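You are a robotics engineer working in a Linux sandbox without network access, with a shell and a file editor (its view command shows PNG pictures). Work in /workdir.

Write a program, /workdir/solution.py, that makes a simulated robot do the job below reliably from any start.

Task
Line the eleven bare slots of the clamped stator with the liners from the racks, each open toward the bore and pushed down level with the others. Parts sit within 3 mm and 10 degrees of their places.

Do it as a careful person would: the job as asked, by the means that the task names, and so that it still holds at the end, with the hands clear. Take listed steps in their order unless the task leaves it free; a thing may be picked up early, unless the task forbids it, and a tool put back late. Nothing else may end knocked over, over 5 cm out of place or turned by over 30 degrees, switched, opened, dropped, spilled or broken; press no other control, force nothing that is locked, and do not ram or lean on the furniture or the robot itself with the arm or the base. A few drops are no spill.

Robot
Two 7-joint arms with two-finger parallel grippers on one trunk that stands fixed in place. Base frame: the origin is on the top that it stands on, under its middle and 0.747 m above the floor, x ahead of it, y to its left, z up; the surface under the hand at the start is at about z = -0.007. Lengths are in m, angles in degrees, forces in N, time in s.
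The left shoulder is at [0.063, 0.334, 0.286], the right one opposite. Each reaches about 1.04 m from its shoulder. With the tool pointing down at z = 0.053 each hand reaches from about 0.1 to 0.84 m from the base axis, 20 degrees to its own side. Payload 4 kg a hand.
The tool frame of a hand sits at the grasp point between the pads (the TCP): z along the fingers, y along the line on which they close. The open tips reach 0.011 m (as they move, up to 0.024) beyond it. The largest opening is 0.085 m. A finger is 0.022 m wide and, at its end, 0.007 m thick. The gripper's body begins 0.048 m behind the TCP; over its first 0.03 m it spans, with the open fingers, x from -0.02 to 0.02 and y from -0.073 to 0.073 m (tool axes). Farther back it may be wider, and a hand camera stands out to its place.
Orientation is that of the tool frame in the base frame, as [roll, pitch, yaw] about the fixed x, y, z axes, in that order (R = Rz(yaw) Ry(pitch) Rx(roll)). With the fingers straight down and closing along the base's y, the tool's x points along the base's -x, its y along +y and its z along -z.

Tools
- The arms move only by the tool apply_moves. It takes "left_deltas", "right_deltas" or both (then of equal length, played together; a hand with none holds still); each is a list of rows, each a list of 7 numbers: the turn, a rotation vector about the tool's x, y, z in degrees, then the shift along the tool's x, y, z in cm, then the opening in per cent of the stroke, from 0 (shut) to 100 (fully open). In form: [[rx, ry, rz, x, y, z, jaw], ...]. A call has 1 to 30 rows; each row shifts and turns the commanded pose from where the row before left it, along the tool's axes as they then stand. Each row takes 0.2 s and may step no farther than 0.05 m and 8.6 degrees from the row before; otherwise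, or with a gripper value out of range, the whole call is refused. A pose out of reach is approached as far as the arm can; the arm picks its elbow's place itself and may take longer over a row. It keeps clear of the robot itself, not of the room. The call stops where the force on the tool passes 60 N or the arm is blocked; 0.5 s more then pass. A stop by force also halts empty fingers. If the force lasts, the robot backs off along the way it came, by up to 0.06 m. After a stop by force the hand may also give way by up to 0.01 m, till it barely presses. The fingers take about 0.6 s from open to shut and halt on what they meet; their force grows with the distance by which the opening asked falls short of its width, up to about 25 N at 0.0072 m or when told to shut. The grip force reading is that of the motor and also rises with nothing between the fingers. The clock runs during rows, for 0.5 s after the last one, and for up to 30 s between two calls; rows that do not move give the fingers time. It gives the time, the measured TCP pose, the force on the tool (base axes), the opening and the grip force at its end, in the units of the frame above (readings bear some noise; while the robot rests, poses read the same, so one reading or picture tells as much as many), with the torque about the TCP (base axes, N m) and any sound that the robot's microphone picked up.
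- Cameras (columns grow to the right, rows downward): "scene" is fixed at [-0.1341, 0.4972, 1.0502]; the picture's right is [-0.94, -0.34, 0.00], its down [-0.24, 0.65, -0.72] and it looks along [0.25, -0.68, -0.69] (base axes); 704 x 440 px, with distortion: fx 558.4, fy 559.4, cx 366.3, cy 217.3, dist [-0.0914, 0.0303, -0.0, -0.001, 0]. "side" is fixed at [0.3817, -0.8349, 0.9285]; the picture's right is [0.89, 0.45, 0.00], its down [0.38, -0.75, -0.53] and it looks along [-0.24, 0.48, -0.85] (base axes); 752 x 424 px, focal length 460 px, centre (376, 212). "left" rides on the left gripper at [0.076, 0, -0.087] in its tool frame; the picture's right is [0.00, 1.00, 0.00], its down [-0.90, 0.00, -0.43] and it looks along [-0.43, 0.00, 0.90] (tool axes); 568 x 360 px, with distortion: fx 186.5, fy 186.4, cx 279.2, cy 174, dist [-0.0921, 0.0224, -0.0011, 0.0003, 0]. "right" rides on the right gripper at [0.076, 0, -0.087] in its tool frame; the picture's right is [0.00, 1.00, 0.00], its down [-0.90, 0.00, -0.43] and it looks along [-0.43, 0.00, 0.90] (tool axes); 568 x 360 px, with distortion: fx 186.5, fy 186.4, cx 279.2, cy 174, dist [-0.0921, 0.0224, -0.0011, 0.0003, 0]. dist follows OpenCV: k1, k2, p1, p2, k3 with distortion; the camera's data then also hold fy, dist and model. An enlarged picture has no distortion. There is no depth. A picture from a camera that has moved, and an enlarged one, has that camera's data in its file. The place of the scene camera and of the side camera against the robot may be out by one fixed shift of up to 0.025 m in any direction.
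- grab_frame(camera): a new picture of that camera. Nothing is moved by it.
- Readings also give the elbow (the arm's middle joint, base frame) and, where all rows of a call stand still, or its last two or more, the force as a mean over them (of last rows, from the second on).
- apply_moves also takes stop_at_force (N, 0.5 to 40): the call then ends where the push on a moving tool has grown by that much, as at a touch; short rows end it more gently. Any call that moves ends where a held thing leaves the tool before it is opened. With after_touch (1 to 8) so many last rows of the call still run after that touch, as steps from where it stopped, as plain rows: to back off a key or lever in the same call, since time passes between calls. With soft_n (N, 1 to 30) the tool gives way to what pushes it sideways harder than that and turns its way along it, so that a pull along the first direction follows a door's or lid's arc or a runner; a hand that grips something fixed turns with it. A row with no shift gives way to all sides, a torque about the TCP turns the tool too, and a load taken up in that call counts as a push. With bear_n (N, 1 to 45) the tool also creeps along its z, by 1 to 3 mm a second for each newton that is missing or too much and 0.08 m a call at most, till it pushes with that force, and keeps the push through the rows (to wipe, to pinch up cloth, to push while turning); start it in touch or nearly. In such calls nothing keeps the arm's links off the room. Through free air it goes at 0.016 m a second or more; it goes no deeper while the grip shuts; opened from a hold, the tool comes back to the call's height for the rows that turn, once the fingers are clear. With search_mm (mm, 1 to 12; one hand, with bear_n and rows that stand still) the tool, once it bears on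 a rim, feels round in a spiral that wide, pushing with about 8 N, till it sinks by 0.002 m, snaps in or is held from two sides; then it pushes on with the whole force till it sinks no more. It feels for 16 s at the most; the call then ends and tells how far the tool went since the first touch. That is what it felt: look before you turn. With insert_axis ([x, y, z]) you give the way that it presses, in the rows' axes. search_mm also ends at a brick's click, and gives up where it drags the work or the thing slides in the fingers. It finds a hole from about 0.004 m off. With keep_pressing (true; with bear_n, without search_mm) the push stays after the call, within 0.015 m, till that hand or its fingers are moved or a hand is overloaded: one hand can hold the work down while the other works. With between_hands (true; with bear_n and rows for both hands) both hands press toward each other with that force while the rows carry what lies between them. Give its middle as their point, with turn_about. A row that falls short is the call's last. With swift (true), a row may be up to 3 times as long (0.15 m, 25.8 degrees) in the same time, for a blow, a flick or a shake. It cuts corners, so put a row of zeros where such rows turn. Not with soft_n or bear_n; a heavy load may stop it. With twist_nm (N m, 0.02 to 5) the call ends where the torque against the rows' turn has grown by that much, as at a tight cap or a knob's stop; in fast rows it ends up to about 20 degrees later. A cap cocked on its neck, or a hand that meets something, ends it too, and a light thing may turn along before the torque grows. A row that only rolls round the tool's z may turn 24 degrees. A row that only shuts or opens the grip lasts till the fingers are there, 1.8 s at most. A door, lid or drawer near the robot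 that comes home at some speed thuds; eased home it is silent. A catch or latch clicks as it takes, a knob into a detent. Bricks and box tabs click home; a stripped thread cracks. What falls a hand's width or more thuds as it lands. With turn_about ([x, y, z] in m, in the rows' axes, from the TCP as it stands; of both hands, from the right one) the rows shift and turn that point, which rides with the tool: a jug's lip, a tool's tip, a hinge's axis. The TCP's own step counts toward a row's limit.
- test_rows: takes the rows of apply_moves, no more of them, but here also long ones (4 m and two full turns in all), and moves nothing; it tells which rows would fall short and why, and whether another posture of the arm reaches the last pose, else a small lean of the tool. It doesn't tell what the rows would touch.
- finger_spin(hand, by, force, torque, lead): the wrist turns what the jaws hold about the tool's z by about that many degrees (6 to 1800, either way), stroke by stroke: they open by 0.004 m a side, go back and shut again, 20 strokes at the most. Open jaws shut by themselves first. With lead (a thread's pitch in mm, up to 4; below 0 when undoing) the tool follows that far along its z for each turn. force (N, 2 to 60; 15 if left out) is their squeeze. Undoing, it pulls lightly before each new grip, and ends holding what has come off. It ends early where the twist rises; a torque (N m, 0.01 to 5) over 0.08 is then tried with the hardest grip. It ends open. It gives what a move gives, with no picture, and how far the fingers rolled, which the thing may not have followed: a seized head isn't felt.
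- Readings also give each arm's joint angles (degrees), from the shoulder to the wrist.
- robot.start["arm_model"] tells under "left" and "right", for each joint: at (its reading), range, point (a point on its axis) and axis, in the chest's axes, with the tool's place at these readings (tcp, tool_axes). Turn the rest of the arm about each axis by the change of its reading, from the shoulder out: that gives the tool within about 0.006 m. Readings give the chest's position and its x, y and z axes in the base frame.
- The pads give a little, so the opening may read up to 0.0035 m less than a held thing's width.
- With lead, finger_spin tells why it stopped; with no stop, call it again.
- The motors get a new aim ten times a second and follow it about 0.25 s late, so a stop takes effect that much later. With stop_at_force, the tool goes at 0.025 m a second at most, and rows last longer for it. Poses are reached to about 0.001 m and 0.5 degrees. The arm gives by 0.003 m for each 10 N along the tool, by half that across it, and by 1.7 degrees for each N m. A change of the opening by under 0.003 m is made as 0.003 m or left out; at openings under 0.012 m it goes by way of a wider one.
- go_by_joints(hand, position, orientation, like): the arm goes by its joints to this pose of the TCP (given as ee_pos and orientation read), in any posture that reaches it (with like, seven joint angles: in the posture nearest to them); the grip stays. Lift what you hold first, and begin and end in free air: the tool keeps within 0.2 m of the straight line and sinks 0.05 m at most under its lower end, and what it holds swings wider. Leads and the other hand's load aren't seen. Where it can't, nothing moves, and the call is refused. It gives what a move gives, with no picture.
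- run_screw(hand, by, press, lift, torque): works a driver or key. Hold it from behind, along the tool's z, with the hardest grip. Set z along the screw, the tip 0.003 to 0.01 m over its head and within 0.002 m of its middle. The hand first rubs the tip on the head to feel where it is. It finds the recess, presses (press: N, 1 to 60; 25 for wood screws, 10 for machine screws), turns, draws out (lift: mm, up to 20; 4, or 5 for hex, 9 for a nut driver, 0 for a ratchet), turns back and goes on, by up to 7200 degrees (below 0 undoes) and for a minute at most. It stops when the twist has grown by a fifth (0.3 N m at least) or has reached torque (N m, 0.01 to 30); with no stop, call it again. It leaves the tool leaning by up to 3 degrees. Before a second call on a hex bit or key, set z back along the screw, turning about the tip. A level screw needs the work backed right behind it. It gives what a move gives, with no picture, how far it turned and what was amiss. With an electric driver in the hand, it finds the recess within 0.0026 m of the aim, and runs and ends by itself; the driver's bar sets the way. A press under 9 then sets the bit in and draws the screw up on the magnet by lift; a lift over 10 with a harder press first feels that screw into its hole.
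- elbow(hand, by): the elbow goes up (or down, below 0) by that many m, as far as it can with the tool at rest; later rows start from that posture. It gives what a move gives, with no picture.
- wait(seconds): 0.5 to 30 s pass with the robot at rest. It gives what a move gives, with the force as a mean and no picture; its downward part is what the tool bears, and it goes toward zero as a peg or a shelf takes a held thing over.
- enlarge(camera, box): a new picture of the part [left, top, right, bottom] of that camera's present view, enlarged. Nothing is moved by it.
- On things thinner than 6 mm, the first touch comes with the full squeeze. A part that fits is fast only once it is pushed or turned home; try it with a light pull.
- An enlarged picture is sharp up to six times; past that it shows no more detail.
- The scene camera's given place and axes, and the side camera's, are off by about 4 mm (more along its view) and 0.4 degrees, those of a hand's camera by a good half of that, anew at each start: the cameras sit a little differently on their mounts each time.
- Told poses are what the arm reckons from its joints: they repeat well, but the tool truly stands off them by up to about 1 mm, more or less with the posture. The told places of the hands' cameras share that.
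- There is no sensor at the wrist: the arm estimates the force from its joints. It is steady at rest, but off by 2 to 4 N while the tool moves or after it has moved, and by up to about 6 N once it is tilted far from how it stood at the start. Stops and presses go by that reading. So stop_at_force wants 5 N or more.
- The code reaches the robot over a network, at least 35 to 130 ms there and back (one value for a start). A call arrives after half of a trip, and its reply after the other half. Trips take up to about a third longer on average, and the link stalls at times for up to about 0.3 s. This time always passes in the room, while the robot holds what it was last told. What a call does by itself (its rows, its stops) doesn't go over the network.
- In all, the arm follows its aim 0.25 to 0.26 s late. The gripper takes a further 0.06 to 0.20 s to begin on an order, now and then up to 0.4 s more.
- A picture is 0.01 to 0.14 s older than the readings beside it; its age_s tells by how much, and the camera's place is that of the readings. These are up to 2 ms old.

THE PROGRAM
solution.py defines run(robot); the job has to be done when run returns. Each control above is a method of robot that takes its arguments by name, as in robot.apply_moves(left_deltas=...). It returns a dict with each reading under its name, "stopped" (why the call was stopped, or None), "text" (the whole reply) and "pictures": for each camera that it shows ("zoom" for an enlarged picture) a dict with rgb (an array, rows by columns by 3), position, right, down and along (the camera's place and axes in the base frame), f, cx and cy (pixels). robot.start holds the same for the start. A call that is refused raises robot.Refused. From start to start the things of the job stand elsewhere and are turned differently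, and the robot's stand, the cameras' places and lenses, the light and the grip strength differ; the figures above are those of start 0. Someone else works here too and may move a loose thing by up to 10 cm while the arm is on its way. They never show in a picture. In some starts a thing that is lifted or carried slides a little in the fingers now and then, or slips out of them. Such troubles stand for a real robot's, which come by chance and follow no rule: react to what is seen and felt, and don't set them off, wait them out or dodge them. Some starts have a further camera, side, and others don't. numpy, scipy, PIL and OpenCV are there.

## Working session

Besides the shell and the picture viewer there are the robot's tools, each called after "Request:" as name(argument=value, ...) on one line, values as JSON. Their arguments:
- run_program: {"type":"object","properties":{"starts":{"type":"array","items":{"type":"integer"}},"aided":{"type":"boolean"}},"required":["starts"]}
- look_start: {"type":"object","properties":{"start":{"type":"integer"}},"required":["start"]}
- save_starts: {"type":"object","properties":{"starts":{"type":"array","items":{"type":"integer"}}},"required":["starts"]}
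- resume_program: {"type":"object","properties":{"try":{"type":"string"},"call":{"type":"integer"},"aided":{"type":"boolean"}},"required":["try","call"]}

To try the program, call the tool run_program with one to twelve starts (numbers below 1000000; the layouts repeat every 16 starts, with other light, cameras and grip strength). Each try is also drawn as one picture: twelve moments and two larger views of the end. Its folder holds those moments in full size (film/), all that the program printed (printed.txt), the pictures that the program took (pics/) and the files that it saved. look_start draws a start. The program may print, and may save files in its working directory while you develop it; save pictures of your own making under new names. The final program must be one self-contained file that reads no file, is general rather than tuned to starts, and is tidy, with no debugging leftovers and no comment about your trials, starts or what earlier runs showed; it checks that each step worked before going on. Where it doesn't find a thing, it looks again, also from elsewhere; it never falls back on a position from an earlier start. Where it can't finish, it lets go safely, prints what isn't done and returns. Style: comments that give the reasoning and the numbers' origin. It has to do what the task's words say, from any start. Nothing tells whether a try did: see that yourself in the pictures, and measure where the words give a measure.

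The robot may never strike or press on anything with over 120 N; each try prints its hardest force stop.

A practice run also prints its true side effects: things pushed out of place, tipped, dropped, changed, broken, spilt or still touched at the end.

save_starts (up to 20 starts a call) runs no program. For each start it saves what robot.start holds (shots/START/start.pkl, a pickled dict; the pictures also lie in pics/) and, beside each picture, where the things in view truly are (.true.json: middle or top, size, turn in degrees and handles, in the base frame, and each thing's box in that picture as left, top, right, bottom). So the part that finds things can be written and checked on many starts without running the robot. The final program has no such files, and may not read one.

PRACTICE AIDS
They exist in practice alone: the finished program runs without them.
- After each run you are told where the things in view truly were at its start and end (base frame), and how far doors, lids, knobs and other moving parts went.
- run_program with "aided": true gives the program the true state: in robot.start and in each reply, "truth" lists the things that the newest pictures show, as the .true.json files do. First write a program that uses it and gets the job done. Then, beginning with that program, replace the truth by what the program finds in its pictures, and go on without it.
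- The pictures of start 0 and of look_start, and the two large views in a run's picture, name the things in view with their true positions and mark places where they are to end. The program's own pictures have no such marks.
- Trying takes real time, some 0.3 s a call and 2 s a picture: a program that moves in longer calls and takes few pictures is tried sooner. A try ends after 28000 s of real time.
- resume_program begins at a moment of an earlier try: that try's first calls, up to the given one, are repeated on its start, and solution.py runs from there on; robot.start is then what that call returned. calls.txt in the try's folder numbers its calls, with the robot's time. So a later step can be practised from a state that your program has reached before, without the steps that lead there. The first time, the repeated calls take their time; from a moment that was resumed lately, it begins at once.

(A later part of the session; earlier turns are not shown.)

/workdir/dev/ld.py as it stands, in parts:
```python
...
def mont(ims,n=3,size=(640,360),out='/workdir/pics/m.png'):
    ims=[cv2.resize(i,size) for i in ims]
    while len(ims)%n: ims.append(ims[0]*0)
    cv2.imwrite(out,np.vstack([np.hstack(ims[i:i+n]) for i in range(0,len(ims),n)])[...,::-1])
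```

View /workdir/pics/m.png

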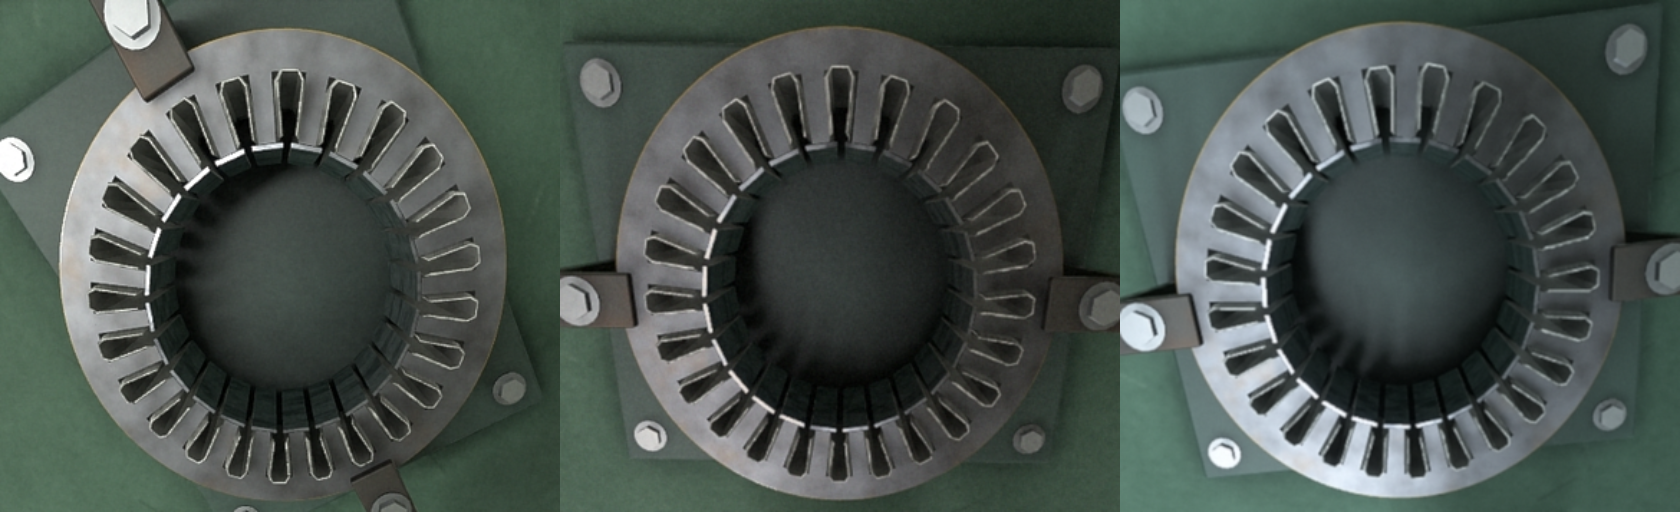

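Request:
run_program(starts=[409608,420809,432010,443211,454412,465613,476814,488015])

```text
start 409608: the program ran to its end; ended at 504 s after 310 calls; force stops 0; side effects: none; picture: runs/040_start409608/film.png
truly, at the start (base frame, m): short slot liner middle [0.227, 0.089, 0.042], turned -76.0 degrees; short slot liner middle [0.235, 0.058, 0.042], turned -76.0 degrees; short slot liner middle [0.243, 0.027, 0.042], turned -76.0 degrees; short slot liner middle [0.25, -0.004, 0.042], turned -76.0 degrees; short slot liner middle [0.258, -0.035, 0.042], turned -76.0 degrees; short slot liner middle [0.266, -0.066, 0.042], turned -76.0 degrees; short slot liner middle [0.253, -0.477, 0.042], turned -127.0 degrees; short slot liner middle [0.234, -0.503, 0.042], turned -127.0 degrees; short slot liner middle [0.214, -0.528, 0.042], turned -127.0 degrees; short slot liner middle [0.195, -0.554, 0.042], turned -127.0 degrees; short slot liner middle [0.176, -0.579, 0.042], turned -127.0 degrees; lining leaflet middle [0.516, -0.351, 0.128], turned -96.0 degrees; short liner rack middle [0.214, -0.528, 0.011], turned -127.0 degrees; long liner rack middle [0.247, 0.012, 0.011], turned -76.0 degrees
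truly, at the end (base frame, m): short slot liner middle [0.251, -0.205, 0.046], turned -20.0 degrees; short slot liner middle [0.264, -0.211, 0.046], turned -35.0 degrees; short slot liner middle [0.275, -0.222, 0.046], turned -50.0 degrees; short slot liner middle [0.283, -0.234, 0.046], turned -65.0 degrees; short slot liner middle [0.255, -0.311, 0.046], turned -155.0 degrees; short slot liner middle [0.241, -0.316, 0.046], turned -172.0 degrees; short slot liner middle [0.288, -0.264, 0.046], turned -98.0 degrees; short slot liner middle [0.285, -0.279, 0.046], turned -110.0 degrees; short slot liner middle [0.278, -0.292, 0.046], turned -125.0 degrees; short slot liner middle [0.268, -0.302, 0.046], turned -141.0 degrees; short slot liner middle [0.288, -0.248, 0.046], turned -81.0 degrees; long liner rack middle [0.247, 0.012, 0.011], turned -76.0 degrees
All slots are lined.

start 420809: the program ran to its end; ended at 578 s after 321 calls; force stops 0; side effects: none; picture: runs/040_start420809/film.png
truly, at the start (base frame, m): short slot liner middle [0.496, 0.265, 0.039], turned -156.0 degrees; short slot liner middle [0.466, 0.252, 0.039], turned -156.0 degrees; short slot liner middle [0.437, 0.239, 0.039], turned -156.0 degrees; short slot liner middle [0.408, 0.226, 0.039], turned -156.0 degrees; short slot liner middle [0.379, 0.213, 0.039], turned -156.0 degrees; short slot liner middle [0.35, 0.2, 0.039], turned -156.0 degrees; short slot liner middle [0.084, -0.061, 0.039], turned -130.0 degrees; short slot liner middle [0.063, -0.086, 0.039], turned -130.0 degrees; short slot liner middle [0.043, -0.11, 0.039], turned -130.0 degrees; short slot liner middle [0.022, -0.134, 0.039], turned -130.0 degrees; short slot liner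 middle [0.001, -0.159, 0.039], turned -130.0 degrees; lining leaflet middle [0.5, 0.015, 0.125], turned -145.0 degrees; long liner rack middle [0.423, 0.233, 0.008], turned -156.0 degrees
truly, at the end (base frame, m): short slot liner middle [0.293, 0.101, 0.043], turned -75.0 degrees; short slot liner middle [0.295, 0.086, 0.043], turned -90.0 degrees; short slot liner middle [0.287, 0.115, 0.043], turned -61.0 degrees; short slot liner middle [0.292, 0.071, 0.043], turned -108.0 degrees; short slot liner middle [0.286, 0.058, 0.043], turned -122.0 degrees; short slot liner middle [0.277, 0.046, 0.043], turned -135.0 degrees; short slot liner middle [0.251, 0.031, 0.043], turned -166.0 degrees; short slot liner middle [0.236, 0.029, 0.043], turned 178.0 degrees; short slot liner middle [0.265, 0.036, 0.043], turned -150.0 degrees; short slot liner middle [0.221, 0.031, 0.043], turned 164.0 degrees; short slot liner middle [0.207, 0.037, 0.043], turned 149.0 degrees
All slots are lined.

start 432010: the program ran to its end; ended at 500 s after 306 calls; force stops 0; side effects: none; picture: runs/040_start432010/film.png
truly, at the start (base frame, m): short slot liner middle [0.279, 0.206, 0.039], turned -102.0 degrees; short slot liner middle [0.272, 0.175, 0.039], turned -102.0 degrees; short slot liner middle [0.266, 0.144, 0.039], turned -102.0 degrees; short slot liner middle [0.26, 0.112, 0.039], turned -102.0 degrees; short slot liner middle [0.253, 0.081, 0.039], turned -102.0 degrees; short slot liner middle [0.247, 0.049, 0.039], turned -102.0 degrees; short slot liner middle [0.245, -0.329, 0.039], turned -107.0 degrees; short slot liner middle [0.235, -0.36, 0.039], turned -107.0 degrees; short slot liner middle [0.226, -0.391, 0.039],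 turned -107.0 degrees; short slot liner middle [0.217, -0.421, 0.039], turned -107.0 degrees; short slot liner middle [0.207, -0.452, 0.039], turned -107.0 degrees; lining leaflet middle [0.492, -0.058, 0.126], turned -94.0 degrees; short liner rack middle [0.226, -0.391, 0.008], turned -107.0 degrees; long liner rack middle [0.263, 0.128, 0.008], turned -102.0 degrees
truly, at the end (base frame, m): short slot liner middle [0.285, -0.051, 0.043], turned -21.0 degrees; short slot liner middle [0.299, -0.057, 0.043], turned -34.0 degrees; short slot liner middle [0.31, -0.068, 0.043], turned -50.0 degrees; short slot liner middle [0.318, -0.08, 0.043], turned -65.0 degrees; short slot liner middle [0.323, -0.094, 0.043], turned -80.0 degrees; short slot liner middle [0.323, -0.11, 0.043], turned -98.0 degrees; short slot liner middle [0.276, -0.162, 0.043], turned -169.0 degrees; short slot liner middle [0.313, -0.137, 0.043], turned -125.0 degrees; short slot liner middle [0.304, -0.149, 0.043], turned -140.0 degrees; short slot liner middle [0.291, -0.157, 0.043], turned -155.0 degrees; short slot liner middle [0.32, -0.124, 0.043], turned -110.0 degrees; yellow capacitor middle [0.38, 0.498, 0.031], turned -95.0 degrees; lining leaflet middle [0.492, -0.058, 0.126], turned -94.0 degrees; white spinner nut middle [0.384, 0.548, 0.015], turned -95.0 degrees; black spacer middle [0.334, 0.552, 0.015], turned -95.0 degrees; red fibre washer middle [0.33, 0.502, 0.011], turned -95.0 degrees
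All slots are lined.

start 443211: the program ran to its end; ended at 519 s after 308 calls; force stops 0; side effects: none; picture: runs/040_start443211/film.png
truly, at the start (base frame, m): short slot liner middle [0.038, 0.112, 0.04], turned -30.0 degrees; short slot liner middle [0.066, 0.096, 0.04], turned -30.0 degrees; short slot liner middle [0.094, 0.08, 0.04], turned -30.0 degrees; short slot liner middle [0.121, 0.064, 0.04], turned -30.0 degrees; short slot liner middle [0.149, 0.048, 0.04], turned -30.0 degrees; short slot liner middle [0.177, 0.032, 0.04], turned -30.0 degrees; short slot liner middle [0.392, -0.277, 0.04], turned -59.0 degrees; short slot liner middle [0.409, -0.304, 0.04], turned -59.0 degrees; short slot liner middle [0.425, -0.331, 0.04], turned -59.0 degrees; short slot liner middle [0.442, -0.359, 0.04], turned -59.0 degrees; short slot liner middle [0.458, -0.386, 0.04], turned -59.0 degrees; lining leaflet middle [0.476, 0.027, 0.127], turned -31.0 degrees; short liner rack middle [0.425, -0.331, 0.009], turned -59.0 degrees
truly, at the end (base frame, m): short slot liner middle [0.237, -0.112, 0.044], turned 32.0 degrees; short slot liner middle [0.25, -0.105, 0.044], turned 18.0 degrees; short slot liner middle [0.265, -0.102, 0.044], turned 3.0 degrees; short slot liner middle [0.28, -0.104, 0.044], turned -15.0 degrees; short slot liner middle [0.294, -0.108, 0.044], turned -27.0 degrees; short slot liner middle [0.306, -0.117, 0.044], turned -42.0 degrees; short slot liner middle [0.316, -0.129, 0.044], turned -57.0 degrees; short slot liner middle [0.323, -0.142, 0.044], turned -72.0 degrees; short slot liner middle [0.325, -0.157, 0.044], turned -87.0 degrees; short slot liner middle [0.325, -0.172, 0.044],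 turned -102.0 degrees; short slot liner middle [0.319, -0.186, 0.044], turned -116.0 degrees
All slots are lined.

start 454412: the program ran to its end; ended at 532 s after 313 calls; force stops 0; side effects: none; picture: runs/040_start454412/film.png
truly, at the start (base frame, m): short slot liner middle [0.085, -0.035, 0.045], turned -41.0 degrees; short slot liner middle [0.109, -0.056, 0.045], turned -41.0 degrees; short slot liner middle [0.133, -0.077, 0.045], turned -41.0 degrees; short slot liner middle [0.157, -0.098, 0.045], turned -41.0 degrees; short slot liner middle [0.181, -0.119, 0.045], turned -41.0 degrees; short slot liner middle [0.205, -0.14, 0.045], turned -41.0 degrees; short slot liner middle [0.48, -0.369, 0.045], turned -32.0 degrees; short slot liner middle [0.507, -0.386, 0.045], turned -32.0 degrees; short slot liner middle [0.534, -0.403, 0.045], turned -32.0 degrees; short slot liner middle [0.561, -0.42, 0.045], turned -32.0 degrees; short slot liner middle [0.588, -0.437, 0.045], turned -32.0 degrees; lining leaflet middle [0.549, -0.096, 0.132], turned -31.0 degrees; short liner rack middle [0.534, -0.403, 0.014], turned -32.0 degrees
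truly, at the end (base frame, m): short slot liner middle [0.318, -0.169, 0.049], turned 17.0 degrees; short slot liner middle [0.305, -0.175, 0.049], turned 32.0 degrees; short slot liner middle [0.334, -0.167, 0.049], turned 2.0 degrees; short slot liner middle [0.348, -0.168, 0.049], turned -14.0 degrees; short slot liner middle [0.362, -0.174, 0.049], turned -28.0 degrees; short slot liner middle [0.374, -0.182, 0.049], turned -43.0 degrees; short slot liner middle [0.384, -0.194, 0.049], turned -57.0 degrees; short slot liner middle [0.39, -0.208, 0.049], turned -72.0 degrees; short slot liner middle [0.393, -0.222, 0.049], turned -90.0 degrees; short slot liner middle [0.391, -0.237, 0.049], turned -103.0 degrees; short slot liner middle [0.386, -0.251, 0.049], turned -119.0 degrees; yellow capacitor middle [-0.065, 0.241, 0.037], turned -43.0 degrees; lining leaflet middle [0.549, -0.096, 0.132], turned -31.0 degrees; black spacer middle [-0.136, 0.238, 0.021], turned -43.0 degrees
All slots are lined.

start 465613: the program ran to its end; ended at 526 s after 300 calls; force stops 0; side effects: none; picture: runs/040_start465613/film.png
truly, at the start (base frame, m): short slot liner middle [0.288, -0.014, 0.042], turned -79.0 degrees; short slot liner middle [0.295, -0.046, 0.042], turned -79.0 degrees; short slot liner middle [0.301, -0.077, 0.042], turned -79.0 degrees; short slot liner middle [0.307, -0.108, 0.042], turned -79.0 degrees; short slot liner middle [0.313, -0.14, 0.042], turned -79.0 degrees; short slot liner middle [0.32, -0.171, 0.042], turned -79.0 degrees; short slot liner middle [0.276, -0.58, 0.042], turned -68.0 degrees; short slot liner middle [0.288, -0.61, 0.042], turned -68.0 degrees; short slot liner middle [0.3, -0.64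, 0.042], turned -68.0 degrees; short slot liner middle [0.313, -0.669, 0.042], turned -68.0 degrees; short slot liner middle [0.325, -0.699, 0.042], turned -68.0 degrees; short liner rack middle [0.3, -0.64, 0.011], turned -68.0 degrees; long liner rack middle [0.304, -0.093, 0.011], turned -79.0 degrees; yellow capacitor middle [0.361, 0.22, 0.034], turned -90.0 degrees; lining leaflet middle [0.536, -0.363, 0.128], turned -84.0 degrees; long brass nut middle [0.411, 0.22, 0.014], turned -90.0 degrees
truly, at the end (base frame, m): short slot liner middle [0.311, -0.334, 0.046], turned -15.0 degrees; short slot liner middle [0.323, -0.341, 0.046], turned -30.0 degrees; short slot liner middle [0.335, -0.35, 0.046], turned -45.0 degrees; short slot liner middle [0.345, -0.362, 0.046], turned -59.0 degrees; short slot liner middle [0.35, -0.375, 0.046], turned -74.0 degrees; short slot liner middle [0.352, -0.39, 0.046], turned -90.0 degrees; short slot liner middle [0.35, -0.405, 0.046], turned -106.0 degrees; short slot liner middle [0.345, -0.419, 0.046], turned -119.0 degrees; short slot liner middle [0.336, -0.431, 0.046], turned -136.0 degrees; short slot liner middle [0.31, -0.445, 0.046], turned -164.0 degrees; short slot liner middle [0.324, -0.44, 0.046], turned -150.0 degrees; yellow capacitor middle [0.361, 0.22, 0.034], turned -90.0 degrees; lining leaflet middle [0.536, -0.363, 0.128], turned -84.0 degrees; black spacer middle [0.311, 0.27, 0.018], turned -90.0 degrees; red fibre washer middle [0.311, 0.22, 0.014], turned -90.0 degrees; ball bearing middle [0.311, 0.32, 0.017], turned -90.0 degrees
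All slots are lined.

start 476814: the program ran to its end; ended at 891 s after 498 calls; force stops 0; side effects: none; picture: runs/040_start476814/film.png
truly, at the start (base frame, m): short slot liner middle [0.18, 0.022, 0.042], turned -56.0 degrees; short slot liner middle [0.198, -0.005, 0.042], turned -56.0 degrees; short slot liner middle [0.216, -0.031, 0.042], turned -56.0 degrees; short slot liner middle [0.233, -0.058, 0.042], turned -56.0 degrees; short slot liner middle [0.251, -0.084, 0.042], turned -56.0 degrees; short slot liner middle [0.269, -0.111, 0.042], turned -56.0 degrees; short slot liner middle [0.181, -0.55, 0.042], turned -74.0 degrees; short slot liner middle [0.19, -0.58, 0.042], turned -74.0 degrees; short slot liner middle [0.198, -0.611, 0.042], turned -74.0 degrees; short slot liner middle [0.207, -0.642, 0.042], turned -74.0 degrees; short slot liner middle [0.216, -0.673, 0.042], turned -74.0 degrees; lining leaflet middle [0.445, -0.27, 0.129], turned -97.0 degrees; short liner rack middle [0.198, -0.611, 0.011], turned -74.0 degrees; long liner rack middle [0.224, -0.045, 0.011], turned -56.0 degrees
truly, at the end (base frame, m): short slot liner middle [0.252, -0.266, 0.046], turned -35.0 degrees; short slot liner middle [0.263, -0.277, 0.046], turned -49.0 degrees; short slot liner middle [0.239, -0.26, 0.046], turned 161.0 degrees; short slot liner middle [0.271, -0.289, 0.046], turned -67.0 degrees; short slot liner middle [0.276, -0.304, 0.046], turned -79.0 degrees; short slot liner middle [0.23, -0.371, 0.046], turned -170.0 degrees; short slot liner middle [0.277, -0.318, 0.046], turned -94.0 degrees; short slot liner middle [0.274, -0.334, 0.046], turned -109.0 degrees; short slot liner middle [0.267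, -0.346, 0.046], turned -125.0 degrees; short slot liner middle [0.257, -0.358, 0.046], turned -138.0 degrees; short slot liner middle [0.244, -0.366, 0.046], turned -154.0 degrees; lining leaflet middle [0.445, -0.27, 0.129], turned -97.0 degrees; long liner rack middle [0.224, -0.045, 0.011], turned -56.0 degrees
Setback: a liner slipped out of the fingers.
Setback: a liner slipped out of the fingers.
All slots are lined.

start 488015: the program ran to its end; ended at 546 s after 311 calls; force stops 0; side effects: none; picture: runs/040_start488015/film.png
truly, at the start (base frame, m): short slot liner middle [0.206, 0.231, 0.039], turned -119.0 degrees; short slot liner middle [0.19, 0.203, 0.039], turned -119.0 degrees; short slot liner middle [0.174, 0.175, 0.039], turned -119.0 degrees; short slot liner middle [0.158, 0.147, 0.039], turned -119.0 degrees; short slot liner middle [0.143, 0.12, 0.039], turned -119.0 degrees; short slot liner middle [0.127, 0.092, 0.039], turned -119.0 degrees; short slot liner middle [0.333, -0.268, 0.039], turned -103.0 degrees; short slot liner middle [0.326, -0.299, 0.039], turned -103.0 degrees; short slot liner middle [0.318, -0.33, 0.039], turned -103.0 degrees; short slot liner middle [0.311, -0.361, 0.039], turned -103.0 degrees; short slot liner middle [0.303, -0.392, 0.039], turned -103.0 degrees; lining leaflet middle [0.488, -0.073, 0.126], turned -85.0 degrees; short liner rack middle [0.318, -0.33, 0.008], turned -103.0 degrees
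truly, at the end (base frame, m): short slot liner middle [0.265, -0.059, 0.043], turned -30.0 degrees; short slot liner middle [0.277, -0.068, 0.043], turned -42.0 degrees; short slot liner middle [0.25, -0.054, 0.043], turned -14.0 degrees; short slot liner middle [0.287, -0.079, 0.043], turned -57.0 degrees; short slot liner middle [0.294, -0.093, 0.043], turned -72.0 degrees; short slot liner middle [0.296, -0.108, 0.043], turned -88.0 degrees; short slot liner middle [0.294, -0.122, 0.043], turned -102.0 degrees; short slot liner middle [0.256, -0.165, 0.043], turned -164.0 degrees; short slot liner middle [0.29, -0.137, 0.043], turned -117.0 degrees; short slot liner middle [0.282, -0.149, 0.043], turned -133.0 degrees; short slot liner middle [0.27, -0.159, 0.043], turned -147.0 degrees; lining leaflet middle [0.488, -0.073, 0.126], turned -85.0 degrees
All slots are lined.
```

```bash
cd /workdir; cmp solution.py runs/040_start488015/solution.py && cmp solution.py runs/039_start320000/solution.py && echo same-as-tested; cat runs/039_*/printed.txt runs/040_*/printed.txt | sort | uniq -c; grep -l slipped runs/039_*/printed.txt runs/040_*/printed.txt; cd dev; python - <<'E'
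from ld import *
mont([cv2.imread(sorted(glob.glob('/workdir/runs/040_start476814/pics/*zoom.png'))[-1])[:,90:480,::-1].copy()],1,(640,586))
E
```

```text
same-as-tested
     16 All slots are lined.
     10 Setback: a liner slipped out of the fingers.
runs/039_start342402/printed.txt
runs/039_start353603/printed.txt
runs/039_start376005/printed.txt
runs/040_start476814/printed.txt
```

View /workdir/pics/m.png

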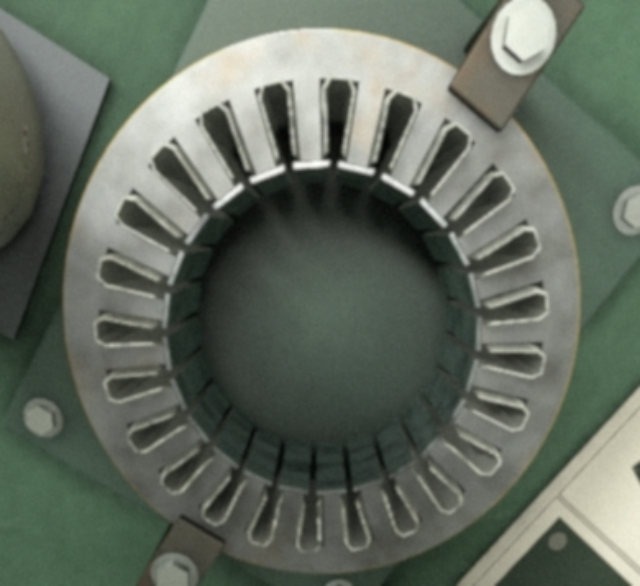

